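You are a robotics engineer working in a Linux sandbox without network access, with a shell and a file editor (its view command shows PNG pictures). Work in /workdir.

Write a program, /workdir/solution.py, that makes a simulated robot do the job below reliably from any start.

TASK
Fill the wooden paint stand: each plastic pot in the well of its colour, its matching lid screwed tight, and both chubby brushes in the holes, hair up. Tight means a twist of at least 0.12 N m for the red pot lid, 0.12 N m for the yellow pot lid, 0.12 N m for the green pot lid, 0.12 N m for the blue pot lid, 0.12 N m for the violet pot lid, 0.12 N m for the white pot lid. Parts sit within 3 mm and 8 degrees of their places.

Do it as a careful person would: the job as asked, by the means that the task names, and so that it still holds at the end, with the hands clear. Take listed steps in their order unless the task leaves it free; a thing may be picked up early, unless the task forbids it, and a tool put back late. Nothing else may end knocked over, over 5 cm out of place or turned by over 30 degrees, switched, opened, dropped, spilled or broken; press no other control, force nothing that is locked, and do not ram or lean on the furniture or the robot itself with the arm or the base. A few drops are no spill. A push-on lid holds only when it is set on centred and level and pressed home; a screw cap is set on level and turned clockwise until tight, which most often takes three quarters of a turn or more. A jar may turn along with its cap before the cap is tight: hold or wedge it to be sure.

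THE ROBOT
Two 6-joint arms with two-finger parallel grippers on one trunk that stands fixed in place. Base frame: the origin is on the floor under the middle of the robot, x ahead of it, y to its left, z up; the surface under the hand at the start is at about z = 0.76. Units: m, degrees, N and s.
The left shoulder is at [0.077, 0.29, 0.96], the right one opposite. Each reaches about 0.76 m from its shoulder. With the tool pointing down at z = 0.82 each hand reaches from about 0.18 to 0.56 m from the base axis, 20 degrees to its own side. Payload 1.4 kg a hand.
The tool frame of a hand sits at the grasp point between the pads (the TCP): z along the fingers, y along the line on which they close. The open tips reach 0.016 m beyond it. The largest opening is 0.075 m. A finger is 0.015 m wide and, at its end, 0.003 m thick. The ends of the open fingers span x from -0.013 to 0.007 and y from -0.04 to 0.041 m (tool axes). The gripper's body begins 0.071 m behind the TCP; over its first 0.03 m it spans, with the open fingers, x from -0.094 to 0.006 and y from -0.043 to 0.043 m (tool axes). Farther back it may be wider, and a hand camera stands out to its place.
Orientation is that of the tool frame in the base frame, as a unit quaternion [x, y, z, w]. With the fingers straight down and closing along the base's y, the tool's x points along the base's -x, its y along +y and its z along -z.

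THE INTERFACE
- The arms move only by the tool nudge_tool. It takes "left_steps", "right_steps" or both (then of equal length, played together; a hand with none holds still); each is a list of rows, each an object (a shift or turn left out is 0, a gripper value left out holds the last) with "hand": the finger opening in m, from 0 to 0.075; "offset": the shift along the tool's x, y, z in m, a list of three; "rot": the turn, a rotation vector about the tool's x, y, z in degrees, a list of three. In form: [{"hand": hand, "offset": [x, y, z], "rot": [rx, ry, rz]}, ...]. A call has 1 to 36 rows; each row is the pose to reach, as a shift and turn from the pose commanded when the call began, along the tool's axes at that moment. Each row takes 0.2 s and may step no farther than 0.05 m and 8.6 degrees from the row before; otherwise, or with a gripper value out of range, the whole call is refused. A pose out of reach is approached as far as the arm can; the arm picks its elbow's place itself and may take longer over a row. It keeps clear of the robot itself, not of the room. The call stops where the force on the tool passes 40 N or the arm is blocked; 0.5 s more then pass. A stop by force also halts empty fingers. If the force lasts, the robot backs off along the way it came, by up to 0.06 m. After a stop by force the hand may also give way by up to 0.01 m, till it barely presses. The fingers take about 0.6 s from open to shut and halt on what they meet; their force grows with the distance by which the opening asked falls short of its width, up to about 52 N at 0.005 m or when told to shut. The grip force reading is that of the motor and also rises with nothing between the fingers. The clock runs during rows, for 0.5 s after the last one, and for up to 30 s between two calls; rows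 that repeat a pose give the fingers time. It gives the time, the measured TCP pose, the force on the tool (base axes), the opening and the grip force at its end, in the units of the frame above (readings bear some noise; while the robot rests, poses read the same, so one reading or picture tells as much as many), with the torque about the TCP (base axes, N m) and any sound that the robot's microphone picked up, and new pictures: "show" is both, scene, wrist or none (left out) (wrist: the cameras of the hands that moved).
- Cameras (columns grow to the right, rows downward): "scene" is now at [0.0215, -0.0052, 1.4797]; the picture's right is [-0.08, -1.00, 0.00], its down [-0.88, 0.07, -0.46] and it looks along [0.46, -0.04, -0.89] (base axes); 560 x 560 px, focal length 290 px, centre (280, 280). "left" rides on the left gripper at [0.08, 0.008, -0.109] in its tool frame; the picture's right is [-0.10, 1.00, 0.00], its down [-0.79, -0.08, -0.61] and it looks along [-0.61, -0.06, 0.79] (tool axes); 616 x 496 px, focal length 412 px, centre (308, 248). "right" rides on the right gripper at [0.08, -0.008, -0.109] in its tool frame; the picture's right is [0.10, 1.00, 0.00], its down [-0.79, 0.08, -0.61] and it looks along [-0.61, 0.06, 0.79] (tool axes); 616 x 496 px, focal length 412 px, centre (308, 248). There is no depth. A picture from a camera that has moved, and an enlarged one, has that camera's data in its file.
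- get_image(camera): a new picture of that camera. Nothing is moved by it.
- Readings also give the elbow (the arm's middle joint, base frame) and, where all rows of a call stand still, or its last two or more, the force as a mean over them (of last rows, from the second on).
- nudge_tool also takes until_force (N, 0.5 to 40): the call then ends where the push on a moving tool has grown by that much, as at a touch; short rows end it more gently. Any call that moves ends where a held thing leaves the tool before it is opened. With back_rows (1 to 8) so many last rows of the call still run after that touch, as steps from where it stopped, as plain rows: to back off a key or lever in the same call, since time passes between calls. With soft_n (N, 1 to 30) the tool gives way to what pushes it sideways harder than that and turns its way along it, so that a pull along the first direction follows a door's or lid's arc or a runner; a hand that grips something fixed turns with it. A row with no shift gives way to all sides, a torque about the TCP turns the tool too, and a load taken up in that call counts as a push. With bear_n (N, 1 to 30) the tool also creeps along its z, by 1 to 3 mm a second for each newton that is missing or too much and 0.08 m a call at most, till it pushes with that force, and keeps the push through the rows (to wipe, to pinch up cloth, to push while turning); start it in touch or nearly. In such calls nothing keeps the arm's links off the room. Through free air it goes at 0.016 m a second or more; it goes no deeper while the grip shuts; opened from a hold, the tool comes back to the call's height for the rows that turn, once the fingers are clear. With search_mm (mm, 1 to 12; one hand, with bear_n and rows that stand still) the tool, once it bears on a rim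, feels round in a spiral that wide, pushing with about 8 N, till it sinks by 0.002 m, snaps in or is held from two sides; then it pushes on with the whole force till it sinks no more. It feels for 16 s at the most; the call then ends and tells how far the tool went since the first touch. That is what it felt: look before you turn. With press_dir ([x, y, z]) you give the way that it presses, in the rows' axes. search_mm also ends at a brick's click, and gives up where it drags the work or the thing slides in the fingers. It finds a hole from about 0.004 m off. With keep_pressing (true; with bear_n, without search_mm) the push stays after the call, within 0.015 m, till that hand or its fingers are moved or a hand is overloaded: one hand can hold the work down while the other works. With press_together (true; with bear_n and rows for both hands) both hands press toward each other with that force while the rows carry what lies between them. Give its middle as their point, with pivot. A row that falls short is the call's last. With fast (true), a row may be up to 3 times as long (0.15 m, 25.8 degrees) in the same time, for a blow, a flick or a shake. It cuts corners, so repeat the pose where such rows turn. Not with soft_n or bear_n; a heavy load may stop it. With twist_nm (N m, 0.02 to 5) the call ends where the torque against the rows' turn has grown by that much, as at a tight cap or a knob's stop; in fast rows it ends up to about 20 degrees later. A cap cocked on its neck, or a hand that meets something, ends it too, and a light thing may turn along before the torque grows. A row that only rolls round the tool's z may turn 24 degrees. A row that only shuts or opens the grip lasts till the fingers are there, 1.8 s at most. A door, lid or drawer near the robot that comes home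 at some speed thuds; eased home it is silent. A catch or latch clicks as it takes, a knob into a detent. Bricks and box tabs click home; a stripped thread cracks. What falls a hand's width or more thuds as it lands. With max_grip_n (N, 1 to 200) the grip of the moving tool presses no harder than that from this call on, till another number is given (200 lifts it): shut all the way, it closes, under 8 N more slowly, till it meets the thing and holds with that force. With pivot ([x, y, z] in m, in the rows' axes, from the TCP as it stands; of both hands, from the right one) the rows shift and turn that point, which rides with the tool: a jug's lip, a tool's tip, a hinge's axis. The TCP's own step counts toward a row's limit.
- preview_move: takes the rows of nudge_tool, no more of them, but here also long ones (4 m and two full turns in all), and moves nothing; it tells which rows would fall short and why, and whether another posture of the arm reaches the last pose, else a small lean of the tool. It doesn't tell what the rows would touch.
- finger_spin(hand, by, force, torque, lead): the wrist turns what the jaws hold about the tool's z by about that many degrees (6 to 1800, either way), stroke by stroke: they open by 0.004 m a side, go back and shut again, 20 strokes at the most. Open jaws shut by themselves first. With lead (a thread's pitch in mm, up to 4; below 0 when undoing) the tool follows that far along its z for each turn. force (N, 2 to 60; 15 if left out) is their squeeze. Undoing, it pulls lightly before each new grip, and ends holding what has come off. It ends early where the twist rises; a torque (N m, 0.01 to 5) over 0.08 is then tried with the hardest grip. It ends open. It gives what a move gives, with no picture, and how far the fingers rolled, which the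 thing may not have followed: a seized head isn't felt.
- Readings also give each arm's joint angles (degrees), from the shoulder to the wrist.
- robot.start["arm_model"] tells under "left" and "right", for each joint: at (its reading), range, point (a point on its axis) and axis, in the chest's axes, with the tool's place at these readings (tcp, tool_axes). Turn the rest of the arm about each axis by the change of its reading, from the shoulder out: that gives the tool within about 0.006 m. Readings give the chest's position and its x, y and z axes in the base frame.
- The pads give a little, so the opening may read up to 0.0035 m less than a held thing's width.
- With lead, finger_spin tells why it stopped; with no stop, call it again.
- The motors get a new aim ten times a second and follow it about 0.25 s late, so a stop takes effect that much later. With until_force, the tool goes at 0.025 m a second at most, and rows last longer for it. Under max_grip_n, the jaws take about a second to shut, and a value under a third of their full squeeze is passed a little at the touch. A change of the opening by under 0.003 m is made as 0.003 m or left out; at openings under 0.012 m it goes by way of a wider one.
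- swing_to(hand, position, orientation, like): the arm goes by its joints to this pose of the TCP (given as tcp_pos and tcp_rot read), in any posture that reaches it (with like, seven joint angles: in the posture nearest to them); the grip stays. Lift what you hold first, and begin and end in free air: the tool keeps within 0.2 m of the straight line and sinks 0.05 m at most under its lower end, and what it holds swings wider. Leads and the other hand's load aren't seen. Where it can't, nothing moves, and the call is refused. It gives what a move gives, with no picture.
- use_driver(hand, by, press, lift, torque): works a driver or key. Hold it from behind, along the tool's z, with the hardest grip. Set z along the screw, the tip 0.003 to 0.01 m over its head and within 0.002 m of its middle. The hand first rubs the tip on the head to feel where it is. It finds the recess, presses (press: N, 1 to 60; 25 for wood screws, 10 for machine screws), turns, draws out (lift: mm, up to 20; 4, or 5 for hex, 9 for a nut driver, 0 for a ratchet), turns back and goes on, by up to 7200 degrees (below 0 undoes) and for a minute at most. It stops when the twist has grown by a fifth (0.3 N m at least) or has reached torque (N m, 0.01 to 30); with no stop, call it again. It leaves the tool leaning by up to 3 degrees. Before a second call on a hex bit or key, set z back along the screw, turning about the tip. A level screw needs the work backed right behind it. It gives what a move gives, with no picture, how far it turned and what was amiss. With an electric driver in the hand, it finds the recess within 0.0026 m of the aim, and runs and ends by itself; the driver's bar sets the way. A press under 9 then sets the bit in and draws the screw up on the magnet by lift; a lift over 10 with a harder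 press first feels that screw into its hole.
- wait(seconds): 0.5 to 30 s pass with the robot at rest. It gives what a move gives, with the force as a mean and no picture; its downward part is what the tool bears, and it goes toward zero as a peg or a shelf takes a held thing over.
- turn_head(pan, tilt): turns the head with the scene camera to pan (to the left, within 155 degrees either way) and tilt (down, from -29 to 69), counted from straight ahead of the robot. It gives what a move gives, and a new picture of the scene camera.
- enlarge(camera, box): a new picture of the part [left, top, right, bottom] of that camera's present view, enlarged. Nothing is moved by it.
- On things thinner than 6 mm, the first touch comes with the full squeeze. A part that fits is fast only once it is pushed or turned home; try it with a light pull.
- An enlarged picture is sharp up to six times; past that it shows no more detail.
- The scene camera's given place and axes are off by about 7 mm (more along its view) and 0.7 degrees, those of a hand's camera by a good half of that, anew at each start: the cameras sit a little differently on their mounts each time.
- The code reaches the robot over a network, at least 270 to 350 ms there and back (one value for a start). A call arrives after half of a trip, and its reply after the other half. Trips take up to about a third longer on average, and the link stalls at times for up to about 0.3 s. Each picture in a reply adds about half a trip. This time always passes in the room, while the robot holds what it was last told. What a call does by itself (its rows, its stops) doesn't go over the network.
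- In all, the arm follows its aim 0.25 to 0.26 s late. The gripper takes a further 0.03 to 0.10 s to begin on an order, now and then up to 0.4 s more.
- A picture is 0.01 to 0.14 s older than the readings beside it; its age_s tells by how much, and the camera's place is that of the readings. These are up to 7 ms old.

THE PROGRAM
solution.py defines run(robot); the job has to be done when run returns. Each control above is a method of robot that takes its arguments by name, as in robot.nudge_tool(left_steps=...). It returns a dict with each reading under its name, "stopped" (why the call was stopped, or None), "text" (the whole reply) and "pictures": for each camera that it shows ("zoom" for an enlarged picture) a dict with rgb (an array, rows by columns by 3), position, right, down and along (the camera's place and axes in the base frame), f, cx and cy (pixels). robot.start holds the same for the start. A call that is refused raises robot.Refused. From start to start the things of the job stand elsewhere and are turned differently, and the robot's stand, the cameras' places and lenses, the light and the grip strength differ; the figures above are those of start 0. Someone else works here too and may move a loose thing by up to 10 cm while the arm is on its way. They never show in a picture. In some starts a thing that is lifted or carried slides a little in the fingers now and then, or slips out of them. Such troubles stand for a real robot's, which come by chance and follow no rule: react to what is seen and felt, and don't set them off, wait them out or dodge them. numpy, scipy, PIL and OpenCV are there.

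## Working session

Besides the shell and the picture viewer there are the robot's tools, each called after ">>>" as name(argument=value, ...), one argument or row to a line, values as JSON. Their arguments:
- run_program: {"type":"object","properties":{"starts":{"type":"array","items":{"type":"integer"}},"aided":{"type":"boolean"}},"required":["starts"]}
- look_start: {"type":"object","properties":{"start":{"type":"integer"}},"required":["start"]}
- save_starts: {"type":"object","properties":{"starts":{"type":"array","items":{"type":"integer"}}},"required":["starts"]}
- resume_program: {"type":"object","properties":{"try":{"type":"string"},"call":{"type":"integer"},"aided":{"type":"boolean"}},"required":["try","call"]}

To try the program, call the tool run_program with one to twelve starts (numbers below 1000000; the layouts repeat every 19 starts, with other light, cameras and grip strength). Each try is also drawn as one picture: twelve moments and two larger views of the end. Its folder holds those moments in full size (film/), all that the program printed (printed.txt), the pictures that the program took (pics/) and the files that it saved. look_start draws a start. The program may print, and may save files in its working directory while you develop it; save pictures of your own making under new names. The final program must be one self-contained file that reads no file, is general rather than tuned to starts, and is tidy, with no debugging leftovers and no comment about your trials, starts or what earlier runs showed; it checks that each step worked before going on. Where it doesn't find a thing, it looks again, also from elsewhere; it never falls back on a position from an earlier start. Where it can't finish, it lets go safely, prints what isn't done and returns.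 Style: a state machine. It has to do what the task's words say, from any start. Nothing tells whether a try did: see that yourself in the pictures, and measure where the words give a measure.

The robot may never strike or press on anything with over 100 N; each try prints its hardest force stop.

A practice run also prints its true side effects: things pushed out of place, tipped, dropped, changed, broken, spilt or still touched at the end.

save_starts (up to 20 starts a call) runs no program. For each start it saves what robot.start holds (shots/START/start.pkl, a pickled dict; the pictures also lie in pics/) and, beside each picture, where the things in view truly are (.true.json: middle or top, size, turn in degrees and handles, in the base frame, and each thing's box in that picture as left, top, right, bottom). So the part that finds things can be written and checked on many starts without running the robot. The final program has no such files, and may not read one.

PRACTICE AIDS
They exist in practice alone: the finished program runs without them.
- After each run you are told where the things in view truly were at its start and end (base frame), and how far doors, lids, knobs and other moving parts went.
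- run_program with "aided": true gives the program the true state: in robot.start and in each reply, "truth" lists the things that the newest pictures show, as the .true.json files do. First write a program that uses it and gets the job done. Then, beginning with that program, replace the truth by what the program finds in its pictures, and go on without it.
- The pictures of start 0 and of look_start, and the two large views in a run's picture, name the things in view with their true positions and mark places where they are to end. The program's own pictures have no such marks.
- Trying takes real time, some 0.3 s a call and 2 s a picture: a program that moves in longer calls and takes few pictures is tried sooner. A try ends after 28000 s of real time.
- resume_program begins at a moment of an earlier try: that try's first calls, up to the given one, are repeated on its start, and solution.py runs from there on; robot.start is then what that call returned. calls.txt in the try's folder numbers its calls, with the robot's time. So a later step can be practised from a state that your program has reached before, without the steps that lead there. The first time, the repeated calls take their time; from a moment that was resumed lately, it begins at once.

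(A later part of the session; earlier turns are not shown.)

>>> run_program(
  starts=[172,173,174,175,176,177,178,179,180,181,182,183],
  aided=true,
)

```text
start 172: the program ran to its end; ended at 2631 s after 1276 calls; force stops 0; side effects: none; picture: runs/061_start172/film.png
truly, at the start (base frame, m): red paint pot middle [0.36, 0.275, 0.787], turned 21.0 degrees; yellow paint pot middle [0.338, 0.183, 0.783], turned -33.0 degrees; green paint pot middle [0.533, 0.249, 0.787], turned 147.0 degrees; blue paint pot middle [0.505, 0.116, 0.787], turned 62.0 degrees; violet paint pot middle [0.462, 0.182, 0.787], turned 8.0 degrees; white paint pot middle [0.445, 0.273, 0.787], turned -117.0 degrees; chubby paintbrush middle [0.441, 0.07, 0.784], turned -91.0 degrees; chubby paintbrush middle [0.435, -0.289, 0.784], turned -90.0 degrees; red pot lid middle [0.413, -0.392, 0.774], turned -15.0 degrees; yellow pot lid middle [0.347, -0.545, 0.771], turned 37.0 degrees; green pot lid middle [0.333, -0.46, 0.771], turned 138.0 degrees; blue pot lid middle [0.499, -0.35, 0.774], turned 95.0 degrees; violet pot lid middle [0.338, -0.395, 0.772], turned -104.0 degrees; white pot lid middle [0.398, -0.485, 0.774], turned -69.0 degrees; paint stand middle [0.465, -0.1, 0.774], turned -90.0 degrees; paint pot board middle [0.443, 0.183, 0.771], turned -91.0 degrees
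truly, at the end (base frame, m): chubby paintbrush middle [0.505, -0.2, 0.845], turned -72.0 degrees; chubby paintbrush middle [0.435, -0.2, 0.845], turned -5.0 degrees; red pot lid middle [0.511, -0.014, 0.809], turned -70.0 degrees; yellow pot lid middle [0.439, -0.013, 0.809], turned 168.0 degrees; green pot lid middle [0.51, -0.079, 0.809], turned -125.0 degrees; blue pot lid middle [0.439, -0.077, 0.809], turned 4.0 degrees; violet pot lid middle [0.51, -0.144, 0.809], turned -153.0 degrees; white pot lid middle [0.439, -0.143, 0.809], turned -148.0 degrees; lid board middle [0.435, -0.399, 0.771], turned -90.0 degrees
truly, parts that move: spare paint drawer slides from 0 (shut) to 320 (open) mm: 0 at the start, 0 to 0 on the way, 0 at the end; pen drawer slides from 0 (shut) to 320 (open) mm: 0 at the start, 0 to 0 on the way, 0 at the end
END #1276 t=2629 real=1847 done 8 troubles 0

start 173: the program ran to its end; ended at 2757 s after 1369 calls; force stops 0; side effects: none; picture: runs/061_start173/film.png
truly, at the start (base frame, m): red paint pot middle [0.461, 0.356, 0.787], turned 59.0 degrees; yellow paint pot middle [0.359, 0.438, 0.787], turned 10.0 degrees; green paint pot middle [0.318, 0.257, 0.787], turned -175.0 degrees; blue paint pot middle [0.476, 0.289, 0.787], turned 36.0 degrees; violet paint pot middle [0.345, 0.381, 0.787], turned -25.0 degrees; white paint pot middle [0.473, 0.43, 0.787], turned -160.0 degrees; chubby paintbrush middle [0.397, 0.192, 0.784], turned -94.0 degrees; chubby paintbrush middle [0.407, -0.176, 0.784], turned -93.0 degrees; red pot lid middle [0.318, -0.223, 0.774], turned 175.0 degrees; yellow pot lid middle [0.475, -0.428, 0.772], turned 179.0 degrees; green pot lid middle [0.405, -0.241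, 0.774], turned -7.0 degrees; blue pot lid middle [0.432, -0.318, 0.774], turned 113.0 degrees; violet pot lid middle [0.464, -0.257, 0.774], turned 92.0 degrees; white pot lid middle [0.34, -0.403, 0.774], turned 37.0 degrees; paint pot board middle [0.405, 0.305, 0.771], turned -94.0 degrees; paint stand middle [0.415, 0.0, 0.774], turned -90.0 degrees
truly, at the end (base frame, m): red paint pot middle [0.461, 0.088, 0.794], turned 78.0 degrees; yellow paint pot middle [0.39, 0.087, 0.794], turned -50.0 degrees; green paint pot middle [0.461, 0.022, 0.794], turned -173.0 degrees; violet paint pot middle [0.461, -0.043, 0.794], turned 105.0 degrees; chubby paintbrush middle [0.456, -0.1, 0.845], turned -132.0 degrees; chubby paintbrush middle [0.385, -0.1, 0.845], turned -30.0 degrees; red pot lid middle [0.461, 0.088, 0.809], turned 105.0 degrees; yellow pot lid middle [0.39, 0.087, 0.809], turned 129.0 degrees; green pot lid middle [0.461, 0.022, 0.809], turned -125.0 degrees; blue pot lid middle [0.389, 0.023, 0.809], turned 44.0 degrees; violet pot lid middle [0.461, -0.043, 0.809], turned 91.0 degrees; white pot lid middle [0.389, -0.042, 0.809], turned -55.0 degrees
trouble: the violet lid is not seen where it should be
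END #1369 t=2754 real=1939 done 8 troubles 1

start 174: the program ran to its end; ended at 2984 s after 1630 calls; force stops 0; side effects: none; picture: runs/061_start174/film.png
truly, at the start (base frame, m): red paint pot middle [0.49, 0.423, 0.783], turned 170.0 degrees; yellow paint pot middle [0.281, 0.308, 0.783], turned 76.0 degrees; green paint pot middle [0.303, 0.464, 0.787], turned -165.0 degrees; blue paint pot middle [0.441, 0.285, 0.787], turned 115.0 degrees; violet paint pot middle [0.395, 0.361, 0.787], turned 4.0 degrees; white paint pot middle [0.484, 0.503, 0.783], turned -86.0 degrees; chubby paintbrush middle [0.385, 0.237, 0.784], turned -90.0 degrees; chubby paintbrush middle [0.379, -0.13, 0.784], turned -87.0 degrees; red pot lid middle [0.357, -0.264, 0.774], turned -80.0 degrees; yellow pot lid middle [0.411, -0.204, 0.774], turned 110.0 degrees; green pot lid middle [0.428, -0.267, 0.774], turned -87.0 degrees; blue pot lid middle [0.288, -0.258, 0.772], turned 32.0 degrees; violet pot lid middle [0.479, -0.179, 0.772], turned 168.0 degrees; white pot lid middle [0.368, -0.325, 0.774], turned -164.0 degrees; paint stand middle [0.415, 0.05, 0.774], turned -90.0 degrees; paint pot board middle [0.385, 0.35, 0.771], turned -90.0 degrees
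truly, at the end (base frame, m): red paint pot middle [0.461, 0.137, 0.794], turned -176.0 degrees; yellow paint pot middle [0.39, 0.137, 0.794], turned 104.0 degrees; violet paint pot middle [0.461, 0.007, 0.794], turned -21.0 degrees; white paint pot middle [0.389, 0.007, 0.794], turned -138.0 degrees; chubby paintbrush middle [0.385, -0.05, 0.845], turned -138.0 degrees; chubby paintbrush middle [0.456, -0.05, 0.845], turned -27.0 degrees; red pot lid middle [0.461, 0.137, 0.809], turned -112.0 degrees; yellow pot lid middle [0.39, 0.137, 0.809], turned 51.0 degrees; green pot lid middle [0.46, 0.071, 0.809], turned 124.0 degrees; blue pot lid middle [0.389, 0.072, 0.809], turned -126.0 degrees; violet pot lid middle [0.461, 0.007, 0.809], turned 70.0 degrees; white pot lid middle [0.389, 0.007, 0.809], turned 129.0 degrees; paint pot board middle [0.385, 0.35, 0.771], turned -90.0 degrees
truly, parts that move: pen drawer slides from 0 (shut) to 320 (open) mm: 0 at the start, 0 to 0 on the way, 0 at the end; spare paint drawer slides from 0 (shut) to 320 (open) mm: 0 at the start, 0 to 0 on the way, 0 at the end
END #1630 t=2981 real=2149 done 8 troubles 0

start 175: the program ran to its end; ended at 3152 s after 1519 calls; force stops 0; side effects: none; picture: runs/061_start175/film.png
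truly, at the start (base frame, m): red paint pot middle [0.355, 0.428, 0.778], turned 88.0 degrees; yellow paint pot middle [0.447, 0.48, 0.787], turned -113.0 degrees; green paint pot middle [0.488, 0.306, 0.787], turned 171.0 degrees; blue paint pot middle [0.554, 0.311, 0.787], turned -4.0 degrees; violet paint pot middle [0.51, 0.483, 0.787], turned 169.0 degrees; white paint pot middle [0.394, 0.332, 0.787], turned -170.0 degrees; chubby paintbrush middle [0.463, 0.261, 0.784], turned -97.0 degrees; chubby paintbrush middle [0.485, -0.138, 0.784], turned -93.0 degrees; red pot lid middle [0.394, -0.219, 0.774], turned -176.0 degrees; yellow pot lid middle [0.572, -0.391, 0.77], turned 62.0 degrees; green pot lid middle [0.385, -0.386, 0.771], turned 81.0 degrees; blue pot lid middle [0.46, -0.324, 0.774], turned -169.0 degrees; violet pot lid middle [0.476, -0.182, 0.774], turned -93.0 degrees; white pot lid middle [0.579, -0.269, 0.771], turned 169.0 degrees; paint pot board middle [0.476, 0.374, 0.771], turned -97.0 degrees; paint stand middle [0.515, 0.05, 0.774], turned -90.0 degrees
truly, at the end (base frame, m): chubby paintbrush middle [0.556, -0.05, 0.845], turned -101.0 degrees; chubby paintbrush middle [0.485, -0.05, 0.845], turned -128.0 degrees; red pot lid middle [0.561, 0.137, 0.809], turned -62.0 degrees; yellow pot lid middle [0.49, 0.137, 0.809], turned -66.0 degrees; green pot lid middle [0.561, 0.072, 0.809], turned 53.0 degrees; blue pot lid middle [0.489, 0.071, 0.809], turned 46.0 degrees; violet pot lid middle [0.56, 0.007, 0.809], turned -160.0 degrees; white pot lid middle [0.488, 0.007, 0.809], turned -167.0 degrees; paint pot board middle [0.476, 0.374, 0.771], turned -97.0 degrees
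truly, parts that move: spare paint drawer slides from 0 (shut) to 320 (open) mm: 0 at the start, 0 to 0 on the way, 0 at the end; pen drawer slides from 0 (shut) to 320 (open) mm: 0 at the start, 0 to 0 on the way, 0 at the end
trouble: the white lid is not seen where it should be
END #1519 t=3149 real=2163 done 8 troubles 1

start 176: the program ran to its end; ended at 2701 s after 1418 calls; force stops 0; side effects: none; picture: runs/061_start176/film.png
truly, at the start (base frame, m): red paint pot middle [0.235, 0.271, 0.783], turned 1.0 degrees; yellow paint pot middle [0.241, 0.205, 0.783], turned -2.0 degrees; green paint pot middle [0.383, 0.16, 0.787], turned 30.0 degrees; blue paint pot middle [0.259, 0.337, 0.787], turned 16.0 degrees; violet paint pot middle [0.322, 0.28, 0.787], turned -18.0 degrees; white paint pot middle [0.441, 0.341, 0.783], turned -172.0 degrees; chubby paintbrush middle [0.35, 0.105, 0.784], turned -87.0 degrees; chubby paintbrush middle [0.298, -0.289, 0.784], turned -84.0 degrees; red pot lid middle [0.235, -0.38, 0.774], turned -11.0 degrees; yellow pot lid middle [0.34, -0.527, 0.774], turned 129.0 degrees; green pot lid middle [0.375, -0.409, 0.774], turned 1.0 degrees; blue pot lid middle [0.271, -0.431, 0.774], turned -84.0 degrees; violet pot lid middle [0.299, -0.349, 0.774], turned -75.0 degrees; white pot lid middle [0.235, -0.491, 0.774], turned -89.0 degrees; paint stand middle [0.365, -0.1, 0.774], turned -90.0 degrees; wide flat paintbrush middle [0.513, -0.219, 0.794], turned 64.0 degrees
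truly, at the end (base frame, m): white paint pot middle [0.34, -0.144, 0.794], turned -141.0 degrees; chubby paintbrush middle [0.406, -0.201, 0.845], turned -141.0 degrees; chubby paintbrush middle [0.336, -0.201, 0.845], turned -10.0 degrees; red pot lid middle [0.411, -0.013, 0.809], turned -53.0 degrees; yellow pot lid middle [0.34, -0.014, 0.809], turned 103.0 degrees; green pot lid middle [0.411, -0.08, 0.809], turned -40.0 degrees; blue pot lid middle [0.34, -0.078, 0.809], turned -107.0 degrees; violet pot lid middle [0.41, -0.143, 0.809], turned 171.0 degrees; white pot lid middle [0.34, -0.144, 0.809], turned -76.0 degrees; lid board middle [0.309, -0.399, 0.771], turned -84.0 degrees; postcard-size canvas board middle [0.515, 0.525, 0.762], turned -95.0 degrees
END #1418 t=2699 real=1880 done 8 troubles 0

start 177: the program ran to its end; ended at 3324 s after 1643 calls; force stops 0; side effects: none; picture: runs/061_start177/film.png
truly, at the start (base frame, m): red paint pot middle [0.579, 0.264, 0.787], turned -115.0 degrees; yellow paint pot middle [0.639, 0.386, 0.783], turned -98.0 degrees; green paint pot middle [0.468, 0.186, 0.787], turned 127.0 degrees; blue paint pot middle [0.58, 0.19, 0.787], turned -88.0 degrees; violet paint pot middle [0.477, 0.272, 0.787], turned 28.0 degrees; white paint pot middle [0.471, 0.334, 0.787], turned 176.0 degrees; chubby paintbrush middle [0.538, 0.123, 0.784], turned -90.0 degrees; chubby paintbrush middle [0.496, -0.234, 0.784], turned -85.0 degrees; red pot lid middle [0.449, -0.325, 0.774], turned -72.0 degrees; yellow pot lid middle [0.502, -0.432, 0.774], turned -66.0 degrees; green pot lid middle [0.525, -0.323, 0.774], turned 159.0 degrees; blue pot lid middle [0.601, -0.286, 0.771],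 turned -40.0 degrees; violet pot lid middle [0.435, -0.487, 0.772], turned 81.0 degrees; white pot lid middle [0.611, -0.406, 0.772], turned 65.0 degrees; lid board middle [0.506, -0.345, 0.771], turned -85.0 degrees; paint pot board middle [0.538, 0.236, 0.771], turned -90.0 degrees
truly, at the end (base frame, m): chubby paintbrush middle [0.534, -0.15, 0.845], turned -164.0 degrees; chubby paintbrush middle [0.604, -0.151, 0.845], turned -39.0 degrees; red pot lid middle [0.61, 0.037, 0.809], turned 83.0 degrees; yellow pot lid middle [0.539, 0.037, 0.809], turned -132.0 degrees; green pot lid middle [0.61, -0.029, 0.809], turned -97.0 degrees; blue pot lid middle [0.539, -0.028, 0.809], turned 52.0 degrees; violet pot lid middle [0.609, -0.094, 0.809], turned 154.0 degrees; white pot lid middle [0.538, -0.093, 0.809], turned 46.0 degrees
truly, parts that move: pen drawer slides from 0 (shut) to 320 (open) mm: 0 at the start, 0 to 0 on the way, 0 at the end; spare paint drawer slides from 0 (shut) to 320 (open) mm: 0 at the start, 0 to 0 on the way, 0 at the end
trouble: the left arm finds no free way
trouble: the right arm stopped in row 5 (right hand): the held thing left the tool; the commanded pose is now 
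END #1643 t=3320 real=2250 done 8 troubles 2

start 178: the program ran to its end; ended at 2929 s after 1692 calls; force stops 0; side effects: none; picture: runs/061_start178/film.png
truly, at the start (base frame, m): red paint pot middle [0.396, 0.214, 0.787], turned -42.0 degrees; yellow paint pot middle [0.273, 0.276, 0.779], turned 129.0 degrees; green paint pot middle [0.33, 0.214, 0.787], turned 12.0 degrees; blue paint pot middle [0.369, 0.4, 0.783], turned -24.0 degrees; violet paint pot middle [0.299, 0.352, 0.783], turned 40.0 degrees; white paint pot middle [0.367, 0.338, 0.787], turned -8.0 degrees; chubby paintbrush middle [0.413, 0.134, 0.784], turned -88.0 degrees; chubby paintbrush middle [0.385, -0.239, 0.784], turned -90.0 degrees; red pot lid middle [0.286, -0.386, 0.771], turned -121.0 degrees; yellow pot lid middle [0.407, -0.495, 0.773], turned -21.0 degrees; green pot lid middle [0.485, -0.29, 0.771], turned -165.0 degrees; blue pot lid middle [0.36, -0.311, 0.774], turned -150.0 degrees; violet pot lid middle [0.427, -0.304, 0.774], turned -90.0 degrees; white pot lid middle [0.287, -0.47, 0.772], turned 52.0 degrees; paint pot board middle [0.409, 0.247, 0.771], turned -88.0 degrees; lid board middle [0.385, -0.35, 0.771], turned -90.0 degrees
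truly, at the end (base frame, m): red paint pot middle [0.461, 0.037, 0.794], turned 150.0 degrees; yellow paint pot middle [0.389, 0.037, 0.794], turned 115.0 degrees; green paint pot middle [0.461, -0.028, 0.794], turned 29.0 degrees; blue paint pot middle [0.39, -0.028, 0.794], turned -18.0 degrees; violet paint pot middle [0.46, -0.092, 0.794], turned 23.0 degrees; white paint pot middle [0.389, -0.093, 0.794], turned -28.0 degrees; chubby paintbrush middle [0.385, -0.15, 0.845], turned -118.0 degrees; chubby paintbrush middle [0.456, -0.15, 0.845], turned -41.0 degrees; red pot lid middle [0.461, 0.037, 0.809], turned -2.0 degrees; yellow pot lid middle [0.389, 0.037, 0.809], turned -86.0 degrees; green pot lid middle [0.461, -0.028, 0.809], turned 110.0 degrees; blue pot lid middle [0.39, -0.028, 0.809], turned 173.0 degrees; violet pot lid middle [0.46, -0.092, 0.809], turned 179.0 degrees; white pot lid middle [0.389, -0.093, 0.809], turned 15.0 degrees; lid board middle [0.385, -0.348, 0.771], turned -90.0 degrees
truly, parts that move: spare paint drawer slides from 0 (shut) to 320 (open) mm: 0 at the start, 0 to 0 on the way, 0 at the end; pen drawer slides from 0 (shut) to 320 (open) mm: 0 at the start, 0 to 0 on the way, 0 at the end
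END #1692 t=2927 real=2111 done 8 troubles 0

start 179: the program ran to its end; ended at 2632 s after 1276 calls; force stops 0; side effects: none; picture: runs/061_start179/film.png
truly, at the start (base frame, m): red paint pot middle [0.464, 0.209, 0.787], turned -41.0 degrees; yellow paint pot middle [0.448, 0.28, 0.787], turned 71.0 degrees; green paint pot middle [0.383, 0.314, 0.787], turned 67.0 degrees; blue paint pot middle [0.296, 0.208, 0.783], turned 78.0 degrees; violet paint pot middle [0.321, 0.339, 0.787], turned -113.0 degrees; white paint pot middle [0.476, 0.388, 0.787], turned 38.0 degrees; chubby paintbrush middle [0.404, 0.134, 0.784], turned -87.0 degrees; chubby paintbrush middle [0.371, -0.247, 0.784], turned -81.0 degrees; red pot lid middle [0.313, -0.317, 0.774], turned -54.0 degrees; yellow pot lid middle [0.47, -0.452, 0.774], turned 36.0 degrees; blue pot lid middle [0.449, -0.364, 0.774], turned -84.0 degrees; violet pot lid middle [0.375, -0.397, 0.774], turned -11.0 degrees; white pot lid middle [0.311, -0.489, 0.772], turned -97.0 degrees; paint stand middle [0.415, -0.05, 0.774], turned -90.0 degrees; paint pot board middle [0.397, 0.247, 0.771], turned -87.0 degrees; lid board middle [0.388, -0.357, 0.771], turned -81.0 degrees
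truly, at the end (base frame, m): red paint pot middle [0.461, 0.037, 0.794], turned -102.0 degrees; yellow paint pot middle [0.39, 0.037, 0.794], turned -120.0 degrees; green paint pot middle [0.46, -0.028, 0.794], turned 91.0 degrees; blue paint pot middle [0.389, -0.027, 0.794], turned 102.0 degrees; violet paint pot middle [0.46, -0.092, 0.794], turned -126.0 degrees; chubby paintbrush middle [0.455, -0.151, 0.845], turned -101.0 degrees; chubby paintbrush middle [0.385, -0.15, 0.845], turned -18.0 degrees; red pot lid middle [0.461, 0.037, 0.809], turned 144.0 degrees; yellow pot lid middle [0.39, 0.037, 0.809], turned 145.0 degrees; green pot lid middle [0.46, -0.028, 0.809], turned -123.0 degrees; blue pot lid middle [0.389, -0.027, 0.809], turned -164.0 degrees; violet pot lid middle [0.46, -0.092, 0.809], turned -83.0 degrees; white pot lid middle [0.389, -0.092, 0.809], turned -157.0 degrees; lid board middle [0.388, -0.357, 0.771], turned -81.0 degrees; paint pot board middle [0.397, 0.247, 0.771], turned -87.0 degrees
truly, parts that move: spare paint drawer slides from 0 (shut) to 320 (open) mm: 0 at the start, 0 to 0 on the way, 0 at the end; pen drawer slides from 0 (shut) to 320 (open) mm: 0 at the start, 0 to 0 on the way, 0 at the end
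END #1276 t=2629 real=1866 done 8 troubles 0

start 180: the program ran to its end; ended at 3344 s after 1656 calls; force stops 0; side effects: none; picture: runs/061_start180/film.png
truly, at the start (base frame, m): red paint pot middle [0.487, 0.305, 0.787], turned 167.0 degrees; yellow paint pot middle [0.337, 0.406, 0.783], turned 170.0 degrees; green paint pot middle [0.361, 0.191, 0.787], turned 32.0 degrees; blue paint pot middle [0.46, 0.228, 0.787], turned 84.0 degrees; violet paint pot middle [0.355, 0.291, 0.787], turned 167.0 degrees; white paint pot middle [0.481, 0.393, 0.787], turned -98.0 degrees; chubby paintbrush middle [0.435, 0.147, 0.784], turned -85.0 degrees; chubby paintbrush middle [0.459, -0.266, 0.784], turned -97.0 degrees; red pot lid middle [0.339, -0.429, 0.771], turned 95.0 degrees; yellow pot lid middle [0.483, -0.391, 0.774], turned 11.0 degrees; green pot lid middle [0.537, -0.425, 0.772], turned 83.0 degrees; blue pot lid middle [0.429, -0.337, 0.774], turned -11.0 degrees; violet pot lid middle [0.351, -0.339, 0.771], turned 96.0 degrees; white pot lid middle [0.53, -0.494, 0.771], turned -39.0 degrees; paint pot board middle [0.425, 0.26, 0.771], turned -85.0 degrees; lid board middle [0.445, -0.376, 0.771], turned -97.0 degrees
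truly, at the end (base frame, m): red paint pot middle [0.511, 0.037, 0.794], turned 57.0 degrees; green paint pot middle [0.51, -0.027, 0.794], turned 73.0 degrees; chubby paintbrush middle [0.506, -0.15, 0.845], turned -76.0 degrees; chubby paintbrush middle [0.435, -0.15, 0.845], turned -41.0 degrees; red pot lid middle [0.511, 0.037, 0.809], turned -71.0 degrees; yellow pot lid middle [0.44, 0.037, 0.809], turned -172.0 degrees; green pot lid middle [0.51, -0.027, 0.809], turned 68.0 degrees; blue pot lid middle [0.439, -0.028, 0.809], turned -5.0 degrees; violet pot lid middle [0.509, -0.093, 0.809], turned 1.0 degrees; white pot lid middle [0.439, -0.092, 0.809], turned 56.0 degrees; lid board middle [0.446, -0.376, 0.771], turned -97.0 degrees
truly, parts that move: spare paint drawer slides from 0 (shut) to 320 (open) mm: 0 at the start, 0 to 0 on the way, 0 at the end; pen drawer slides from 0 (shut) to 320 (open) mm: 0 at the start, 0 to 0 on the way, 0 at the end
trouble: the white lid does not go onto its pot
END #1656 t=3341 real=2209 done 8 troubles 1

start 181: the program ran to its end; ended at 3183 s after 1532 calls; force stops 0; side effects: none; picture: runs/061_start181/film.png
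truly, at the start (base frame, m): red paint pot middle [0.553, 0.326, 0.778], turned -86.0 degrees; yellow paint pot middle [0.348, 0.341, 0.787], turned -112.0 degrees; green paint pot middle [0.393, 0.421, 0.787], turned 129.0 degrees; blue paint pot middle [0.465, 0.332, 0.787], turned -55.0 degrees; violet paint pot middle [0.492, 0.266, 0.787], turned -6.0 degrees; white paint pot middle [0.455, 0.447, 0.783], turned -110.0 degrees; chubby paintbrush middle [0.428, 0.18, 0.784], turned -91.0 degrees; chubby paintbrush middle [0.43, -0.183, 0.784], turned -82.0 degrees; red pot lid middle [0.349, -0.239, 0.774], turned 65.0 degrees; yellow pot lid middle [0.528, -0.393, 0.774], turned 40.0 degrees; green pot lid middle [0.49, -0.315, 0.774], turned -82.0 degrees; blue pot lid middle [0.374, -0.327, 0.774], turned -91.0 degrees; white pot lid middle [0.364, -0.395, 0.773], turned 48.0 degrees; paint stand middle [0.465, 0.0, 0.774], turned -90.0 degrees; paint pot board middle [0.431, 0.293, 0.771], turned -92.0 degrees; lid board middle [0.445, -0.293, 0.771], turned -82.0 degrees
truly, at the end (base frame, m): red paint pot middle [0.51, 0.087, 0.794], turned -173.0 degrees; green paint pot middle [0.511, 0.022, 0.794], turned 30.0 degrees; blue paint pot middle [0.439, 0.022, 0.794], turned -19.0 degrees; violet paint pot middle [0.51, -0.042, 0.794], turned 95.0 degrees; white paint pot middle [0.439, -0.043, 0.794], turned -104.0 degrees; chubby paintbrush middle [0.505, -0.1, 0.845], turned -94.0 degrees; chubby paintbrush middle [0.435, -0.1, 0.845], turned -118.0 degrees; red pot lid middle [0.51, 0.087, 0.809], turned -147.0 degrees; yellow pot lid middle [0.438, 0.086, 0.809], turned -131.0 degrees; green pot lid middle [0.511, 0.022, 0.809], turned 117.0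 degrees; blue pot lid middle [0.439, 0.022, 0.809], turned -145.0 degrees; violet pot lid middle [0.51, -0.042, 0.809], turned -170.0 degrees; white pot lid middle [0.439, -0.043, 0.809], turned 32.0 degrees
truly, parts that move: spare paint drawer slides from 0 (shut) to 320 (open) mm: 0 at the start, 0 to 0 on the way, 0 at the end; pen drawer slides from 0 (shut) to 320 (open) mm: 0 at the start, 0 to 0 on the way, 0 at the end
trouble: the left arm fell short
trouble: the left arm fell short
END #1532 t=3180 real=2191 done 8 troubles 2

start 182: the program ran to its end; ended at 2981 s after 1607 calls; force stops 0; side effects: none; picture: runs/061_start182/film.png
truly, at the start (base frame, m): red paint pot middle [0.43, 0.5, 0.787], turned 111.0 degrees; yellow paint pot middle [0.333, 0.472, 0.787], turned 168.0 degrees; green paint pot middle [0.251, 0.334, 0.787], turned -138.0 degrees; blue paint pot middle [0.354, 0.328, 0.787], turned -69.0 degrees; violet paint pot middle [0.27, 0.484, 0.787], turned -163.0 degrees; white paint pot middle [0.277, 0.398, 0.787], turned -73.0 degrees; chubby paintbrush middle [0.333, 0.259, 0.784], turned -95.0 degrees; chubby paintbrush middle [0.316, -0.163, 0.784], turned -85.0 degrees; red pot lid middle [0.297, -0.29, 0.774], turned -108.0 degrees; yellow pot lid middle [0.413, -0.396, 0.774], turned -67.0 degrees; green pot lid middle [0.326, -0.365, 0.774], turned -3.0 degrees; blue pot lid middle [0.349, -0.217, 0.774], turned 108.0 degrees; violet pot lid middle [0.414, -0.214, 0.773], turned -17.0 degrees; white pot lid middle [0.241, -0.386, 0.773], turned -3.0 degrees; paint pot board middle [0.343, 0.372, 0.771], turned -95.0 degrees; lid board middle [0.326, -0.273, 0.771], turned -85.0 degrees
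truly, at the end (base frame, m): red paint pot middle [0.411, 0.137, 0.794], turned -12.0 degrees; yellow paint pot middle [0.339, 0.137, 0.794], turned 161.0 degrees; blue paint pot middle [0.339, 0.071, 0.794], turned -70.0 degrees; violet paint pot middle [0.41, 0.007, 0.794], turned 113.0 degrees; white paint pot middle [0.34, 0.007, 0.794], turned -83.0 degrees; chubby paintbrush middle [0.405, -0.05, 0.845], turned -118.0 degrees; chubby paintbrush middle [0.335, -0.05, 0.845], turned 2.0 degrees; red pot lid middle [0.411, 0.137, 0.809], turned 69.0 degrees; yellow pot lid middle [0.339, 0.137, 0.809], turned -106.0 degrees; green pot lid middle [0.41, 0.072, 0.809], turned -11.0 degrees; blue pot lid middle [0.339, 0.071, 0.809], turned -3.0 degrees; violet pot lid middle [0.41, 0.007, 0.809], turned -69.0 degrees; white pot lid middle [0.34, 0.007, 0.809], turned -129.0 degrees; paint pot board middle [0.343, 0.372, 0.771], turned -95.0 degrees; lid board middle [0.326, -0.274, 0.771], turned -85.0 degrees; sponge middle [0.53, -0.51, 0.776]
trouble: the left arm finds no free way
END #1607 t=2979 real=2142 done 8 troubles 1

start 183: the program ran to its end; ended at 3144 s after 1513 calls; force stops 0; side effects: none; picture: runs/061_start183/film.png
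truly, at the start (base frame, m): red paint pot middle [0.361, 0.485, 0.787], turned -75.0 degrees; yellow paint pot middle [0.346, 0.311, 0.787], turned -25.0 degrees; green paint pot middle [0.411, 0.292, 0.787], turned 95.0 degrees; blue paint pot middle [0.541, 0.34, 0.783], turned -12.0 degrees; violet paint pot middle [0.33, 0.406, 0.783], turned -19.0 degrees; white paint pot middle [0.51, 0.424, 0.787], turned 50.0 degrees; chubby paintbrush middle [0.435, 0.237, 0.784], turned -90.0 degrees; chubby paintbrush middle [0.428, -0.137, 0.784], turned -91.0 degrees; red pot lid middle [0.527, -0.186, 0.771], turned -14.0 degrees; yellow pot lid middle [0.333, -0.234, 0.773], turned 61.0 degrees; green pot lid middle [0.453, -0.32, 0.774], turned -135.0 degrees; blue pot lid middle [0.37, -0.392, 0.772], turned -170.0 degrees; violet pot lid middle [0.426, -0.202, 0.774], turned 149.0 degrees; white pot lid middle [0.357, -0.328, 0.774], turned 85.0 degrees; paint pot board middle [0.435, 0.35, 0.771], turned -90.0 degrees; lid board middle [0.426, -0.248, 0.771], turned -91.0 degrees
truly, at the end (base frame, m): red paint pot middle [0.51, 0.138, 0.794], turned -143.0 degrees; yellow paint pot middle [0.439, 0.138, 0.794], turned -135.0 degrees; green paint pot middle [0.511, 0.072, 0.794], turned -25.0 degrees; blue paint pot middle [0.439, 0.073, 0.794], turned 32.0 degrees; violet paint pot middle [0.511, 0.007, 0.794], turned -123.0 degrees; white paint pot middle [0.439, 0.007, 0.794], turned 31.0 degrees; chubby paintbrush middle [0.505, -0.05, 0.845], turned -88.0 degrees; chubby paintbrush middle [0.435, -0.05, 0.845], turned -30.0 degrees; red pot lid middle [0.51, 0.138, 0.809], turned -138.0 degrees; yellow pot lid middle [0.439, 0.138, 0.809], turned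 158.0 degrees; green pot lid middle [0.511, 0.072, 0.809], turned 15.0 degrees; blue pot lid middle [0.439, 0.073, 0.809], turned -146.0 degrees; violet pot lid middle [0.511, 0.007, 0.809], turned -20.0 degrees; white pot lid middle [0.439, 0.007, 0.809], turned -4.0 degrees; paint pot board middle [0.435, 0.35, 0.771], turned -90.0 degrees
truly, parts that move: spare paint drawer slides from 0 (shut) to 320 (open) mm: 0 at the start, 0 to 0 on the way, 0 at the end; pen drawer slides from 0 (shut) to 320 (open) mm: 0 at the start, 0 to 0 on the way, 0 at the end
trouble: the right hand, 0 mm open, does not hold the red lid
END #1513 t=3142 real=2151 done 8 troubles 1
```

```bash
cd /workdir; for s in 173 175 177 181 182; do echo "== $s"; grep -B7 -A1 "^trouble" runs/061_start$s/log.txt | cut -c1-210; done; grep -h FORCE runs/061_*/log.txt | cut -c1-160 | head
```

```text
== 173
  #473 take left violet pot grip [-1.1  0.   6.2] lean -0/-0.0 w 34.8
  #476 held left violet pot 1  moved [-0.8  0.   1.7] 1.2 deg m0.92 err [0.3 4.2 0.5] tilt 1/0
  #479 held left violet pot 1  moved [-0.2 -0.   0.3] 0.1 deg m0.85 err [-2.4 -0.3 -0.9] tilt 0/1
  #485 down left [284.8 -35.2 779. ]
#485 set_lid violet t=981 real=740
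  #491 rest violet lid 1  [ 469.3 -255.2  773.9] m0.95 err [ 0.4 -2.6 -0.1] tilt 0/0
  #494 rest violet lid 2 WEAK [ 469.3 -255.2  773.9] m0.47 err [91.4 26.4 -0.1] tilt 0/0
trouble: the violet lid is not seen where it should be
#494 recover violet t=1006 real=767
== 175
  #1131 take left white pot grip [-1.2 -0.   5.7] lean 0/0.0 w 34.3
  #1134 held left white pot 1  moved [-0.6  0.3  1.9] 1.0 deg m0.90 err [-1.   2.5  0.6] tilt 2/1
  #1138 held left white pot 1  moved [-0.2 -0.   0.3] 0.1 deg m0.93 err [-2.  -0.4  0.4] tilt 0/1
  #1144 down left [379.8 -38.5 779. ]
#1144 set_lid white t=2305 real=1601
  #1151 rest white lid 1  [ 579.7 -270.2  773.3] m0.92 err [ 0.6 -2.1  2.3] tilt 16/16
  #1154 rest white lid 2 WEAK [ 579.7 -270.2  773.3] m0.46 err [-62.4  11.9   7.3] tilt 16/0
trouble: the white lid is not seen where it should be
#1154 recover white t=2332 real=1618
== 177
  #617 rest violet pot 1  [434.9 -38.3 779.9] m0.84 err [ 0.2 -1.   0.9] tilt 0/0
  #628 INSERT right violet lid True h -1.6 [ 0.9  1.2 -1.6] tilt 0.4 grip [-1.3  0.2 10.8] lean -1/-1.1 w 35.6 lands 6 beside [0. 0.]
#630 screw_lid violet t=1190 real=875
  #662 HANGS True 0.87
  #664 held right violet jar 1  moved [-0.5 -0.1  1. ] 5.0 deg m0.75 err [ 1.1  0.1 -0.3] tilt 7/2
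#664 tighten_lid violet t=1257 real=911
  #671 held right violet jar 1  moved [-1.8  2.1 -0.7] 5.0 deg m0.71 err [-3.3 -2.9  1. ] tilt 86/86
trouble: the left arm finds no free way
#671 recover violet t=1282 real=928
--
#1184 seat_jar blue t=2329 real=1608
  #1188 held right blue jar 1  moved [-0.  -0.   0.1] 0.1 deg m0.79 err [-1.  -0.2 -2.4] tilt 1/1
  #1194 down right [433.2   0.4 779. ]
  #1198 rest blue jar 1  [431.7   0.6 779.1] m0.79 err [-1.  -1.2  0.1] tilt 0/0
  #1201 rest blue jar 2  [432.5   0.8 777. ] m0.69 err [-0.2 -0.9 -2. ] tilt 0/0
  #1208 take right blue jar grip [ 5.5  0.  22.5] lean -23/-0.0 w 35.6
  #1209 SAYS nudge_tool stopped in row 5 (right hand): the held thing left the tool; the commanded pose is now the measured one
trouble: the right arm stopped in row 5 (right hand): the held thing left the tool; the commanded pose is now the measured one
#1209 recover blue t=2383 real=1655
== 181
  #578 INSERT right violet lid True h -2.0 [ 0.3 -0.1 -2. ] tilt 0.2 grip [ 0.1 -0.  12.4] lean -2/-0.3 w 35.5 lands 9 beside [0. 0.]
#580 screw_lid violet t=1190 real=871
  #624 HANGS True 0.88
  #626 held right violet jar 1  moved [ 0.4 -0.   1.2] 0.5 deg m0.78 err [ 0.  -1.  -2.5] tilt 1/1
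#626 tighten_lid violet t=1288 real=921
  #633 held right violet jar 1  moved [ 0.5  0.7 -4.1] 1.7 deg m0.63 err [-0.1 -2.8 -0.7] tilt 89/90
  #636 SAYS nudge_tool left hand out of reach, approached as far as the arm can: row 16 (row 16: joint 4 at its end (1 is at the shoulder); short by 0.003 m and 7.0 degrees)
trouble: the left arm fell short
#636 recover violet t=1328 real=945
--
  #1221 INSERT right white lid True h -0.5 [ 0.  -0.3 -0.5] tilt 0.1 grip [ 0.1 -0.2 10.8] lean 1/-0.3 w 35.5 lands 1 beside [0. 0.]
#1223 screw_lid white t=2446 real=1731
  #1265 HANGS True 1.00
  #1267 held right white jar 1  moved [ 1.2 -0.2  0.2] 3.0 deg m0.91 err [-0.3 -2.2  0.1] tilt 2/1
#1267 tighten_lid white t=2540 real=1781
  #1274 held right white jar 1  moved [-2.3  1.4 -1.8] 2.9 deg m0.70 err [-1.8 -2.9 -0.5] tilt 89/90
  #1277 SAYS nudge_tool left hand out of reach, approached as far as the arm can: row 1 (row 1: joint 4 at its end (1 is at the shoulder); short by 0.004 m and 4.0 degrees)
trouble: the left arm fell short
#1277 recover white t=2578 real=1811
== 182
  twists False 50 0 0 3 7 8 9 0 5 7 5 0 0 4 2
  twists True 27 6 6 7 8 13 12 13 17 19 20 17 34 37 45
  #265 held right red jar 1  moved [-1.3  0.4  2.5] 5.7 deg m0.66 err [0.6 3.6 1.9] tilt 95/90
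#265 seat_jar red t=508 real=447
  #269 held right red jar 1  moved [ 1.4 -0.3 -0.4] 4.9 deg m0.83 err [-1.2  0.3 -2.2] tilt 5/5
  #275 down right [251.1   1.1 779. ]
  #282 rest red jar 1  [253.5   0.2 781. ] m0.81 err [ 2.2 -0.5  2. ] tilt 23/0
trouble: the left arm finds no free way
#282 recover red t=551 real=479
```

```bash
cd /workdir && grep -h "twists" runs/061_*/log.txt | cut -c1-80 | awk '{print $2,$3,$(NF-2),$(NF-1),$NF}' | sort | awk '{printf "%s | ", $0} NR%6==0{print ""}'; echo; grep -h INSERT runs/061_*/log.txt | awk '{print $5,$6}' | sort | uniq -c; grep -h "take.*False" runs/061_*/log.txt | wc -l;  grep -h "take.*False" runs/060_*/log.txt | wc -l; grep -B32 "^trouble" runs/061_start180/log.txt | cut -c1-170
```

```text
False 50 0 0 2 | False 50 0 2 3 | False 50 0 2 3 | False 50 0 2 9 | False 50 0 4 2 | False 50 11 8 7 | 
False 50 2 0 3 | False 50 2 4 1 | False 50 2 4 3 | False 50 2 6 0 | False 50 3 4 2 | False 50 4 3 5 | 
False 50 4 3 5 | False 50 5 2 7 | False 50 5 3 4 | False 50 5 4 8 | False 50 6 7 0 | False 50 7 3 3 | 
False 50 8 7 1 | True 10 11 31 38 | True 10 14 26 39 | True 10 17 17 38 | True 10 22 23 50 | True 11 13 15 39 | 
True 11 13 32 39 | True 11 15 30 53 | True 11 16 37 50 | True 11 16 37 53 | True 11 18 38 47 | True 11 21 25 41 | 
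True 12 15 31 43 | True 12 20 33 50 | True 12 24 30 34 | True 12 32 34 46 | True 13 20 31 46 | True 13 24 34 44 | 
True 13 35 36 57 | True 14 15 36 41 | True 14 17 35 44 | True 15 25 35 50 | True 16 18 34 42 | True 16 19 19 46 | 
True 16 20 44 52 | True 16 21 25 47 | True 17 27 35 51 | True 17 27 38 47 | True 18 13 44 48 | True 18 14 38 47 | 
True 19 17 12 36 | True 21 17 27 49 | True 21 17 35 43 | True 21 18 38 47 | True 22 19 40 46 | True 23 19 30 38 | 
True 23 22 35 47 | True 24 17 36 46 | True 24 22 40 53 | True 26 30 42 44 | True 27 20 35 45 | True 27 29 37 52 | 
True 27 34 37 45 | True 28 33 38 54 | True 29 31 38 48 | True 29 37 38 51 | True 30 15 11 34 | True 30 33 39 51 | 
True 33 17 19 39 | True 33 27 37 49 | True 33 34 44 49 | True 34 20 40 50 | True 34 23 40 48 | True 34 32 41 48 | 
True 35 26 36 39 | True 36 20 33 42 | True 36 21 41 55 | True 38 22 32 41 | True 39 24 39 54 | True 39 34 36 48 | 
True 41 12 22 40 | True 41 12 23 36 | True 42 33 37 45 | True 43 20 34 42 | True 43 29 36 41 | True 47 21 22 42 | 
True 47 34 37 42 | True 7 6 6 35 | True 8 7 14 36 | True 8 8 8 34 | True 9 11 12 35 | True 9 11 23 39 | 
True 9 2 9 40 | 
     24 brush True
      2 jar False
     72 jar True
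      7 lid False
     72 lid True
5
14
  #1173 held right white lid 1  moved [-0.6 -0.  -0.6] 0.8 deg m0.95 err [-0.4 -2.9  4.3] tilt 19/19
  #1176 held right white lid 1  moved [ 0.  -0.  -0.1] 0.1 deg m0.84 err [-1.7  0.9 -0.1] tilt 1/0
  #1180 held right white lid 2  moved [-0.2  0.2  0.6] 0.4 deg m0.71 err [-2.4  1.3 -0.7] tilt 0/0
  #1180 held right white lid 1  moved [ 0.1 -0.5 -0.5] 0.3 deg m0.83 err [-1.8  1.1 -0.3] tilt 1/0
  #1184 rest white pot 1  [324.8 -36.6 780. ] m0.82 err [-1.7  2.   1. ] tilt 9/0
  #1195 INSERT right white lid False h 4.3 [-4.3 -1.1 19.9] tilt 1.1 grip [ 1.3 -0.5 13.1] lean -30/0.8 w 35.4 lands 6 beside [0. 0.]
  #1198 held right white lid 1  moved [ 0.2  0.5 -0.2] 3.5 deg m0.85 err [-1.8  0.9  0.8] tilt 4/3
  #1200 HANGS False 0.14
  #1202 rest white pot 1  [322.8 -37.8 780.2] m0.89 err [-1.7  1.8  1.2] tilt 0/0
  #1225 INSERT right white lid False h 3.3 [-4.8 -1.1 19.8] tilt 1.0 grip [ 1.6 -0.  12.8] lean -34/0.4 w 35.4 lands 4 beside [0. 0.]
  #1228 held right white lid 1  moved [ 0.4  0.  -0.6] 4.5 deg m0.88 err [-1.8  0.8  0.9] tilt 5/4
  #1230 HANGS False 0.10
  #1232 rest white pot 1  [320.7 -38.6 780.3] m0.87 err [-1.8  2.   1.3] tilt 0/0
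  #1247 INSERT right white lid False h 4.5 [-3.8  1.1 20.5] tilt 1.3 grip [ 1.9 -0.  12.3] lean -38/0.2 w 35.4 lands 2 beside [2. 0.]
  #1250 held right white lid 1  moved [ 0.1 -0.  -0.2] 2.9 deg m0.83 err [-1.6  0.8  1.1] tilt 3/3
  #1254 held right white lid 2  moved [-0.2  0.1  1.8] 2.0 deg m0.66 err [-2.1  1.4 -0.9] tilt 2/3
  #1254 held right white lid 1  moved [ 0.4  0.2 -1.2] 0.7 deg m0.82 err [-1.8  0.3 -0.2] tilt 3/3
  #1258 HANGS False 0.08
  #1260 rest white pot 1  [320.5 -37.9 780.4] m0.85 err [-2.   1.7  1.4] tilt 0/0
  #1271 INSERT right white lid False h 3.9 [-2.9 -0.7 21.2] tilt 1.3 grip [ 3.2  1.1 13. ] lean -41/-0.3 w 35.4 lands 1 beside [-2.  0.]
  #1274 held right white lid 1  moved [-0.9 -1.1 -1.2] 0.9 deg m0.82 err [-1.8  0.2  1.1] tilt 1/1
  #1278 held right white lid 2  moved [-0.5 -0.4 -0.1] 0.8 deg m0.69 err [-2.5  0.5 -0.6] tilt 1/1
  #1278 held right white lid 1  moved [-0.1 -0.5 -1. ] 0.3 deg m0.82 err [-1.8  0.2  0.1] tilt 1/1
  #1282 HANGS False 0.10
  #1284 rest white pot 1  [320.2 -36.7 780.7] m0.87 err [-2.3  0.9  1.7] tilt 0/0
  #1308 INSERT right white lid False h 4.4 [-5.3 -1.2 22.8] tilt 0.9 grip [ 2.9  0.3 12. ] lean -42/-0.4 w 35.4 lands 4 beside [0. 2.]
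  #1311 held right white lid 1  moved [-0.2 -0.5 -0.9] 1.2 deg m0.79 err [-0.7 -0.6  0.5] tilt 1/1
  #1315 held right white lid 2  moved [-0.5  0.   1. ] 0.7 deg m0.68 err [-1.6  1.  -0.5] tilt 1/1
  #1315 held right white lid 1  moved [ 0.1 -0.1 -0.9] 0.3 deg m0.81 err [-1.3  0.4  0.2] tilt 1/1
  #1319 HANGS False 0.14
  #1321 rest white pot 1  [320.6 -34.7 780.8] m0.82 err [-1.9  1.9  1.8] tilt 0/0
  #1333 INSERT right white lid False h 4.6 [-1.  -0.  24.5] tilt 0.8 grip [ 2.9  0.3 12.3] lean -43/-0.4 w 35.4 lands 1 beside [ 0. -2.]
trouble: the white lid does not go onto its pot
```

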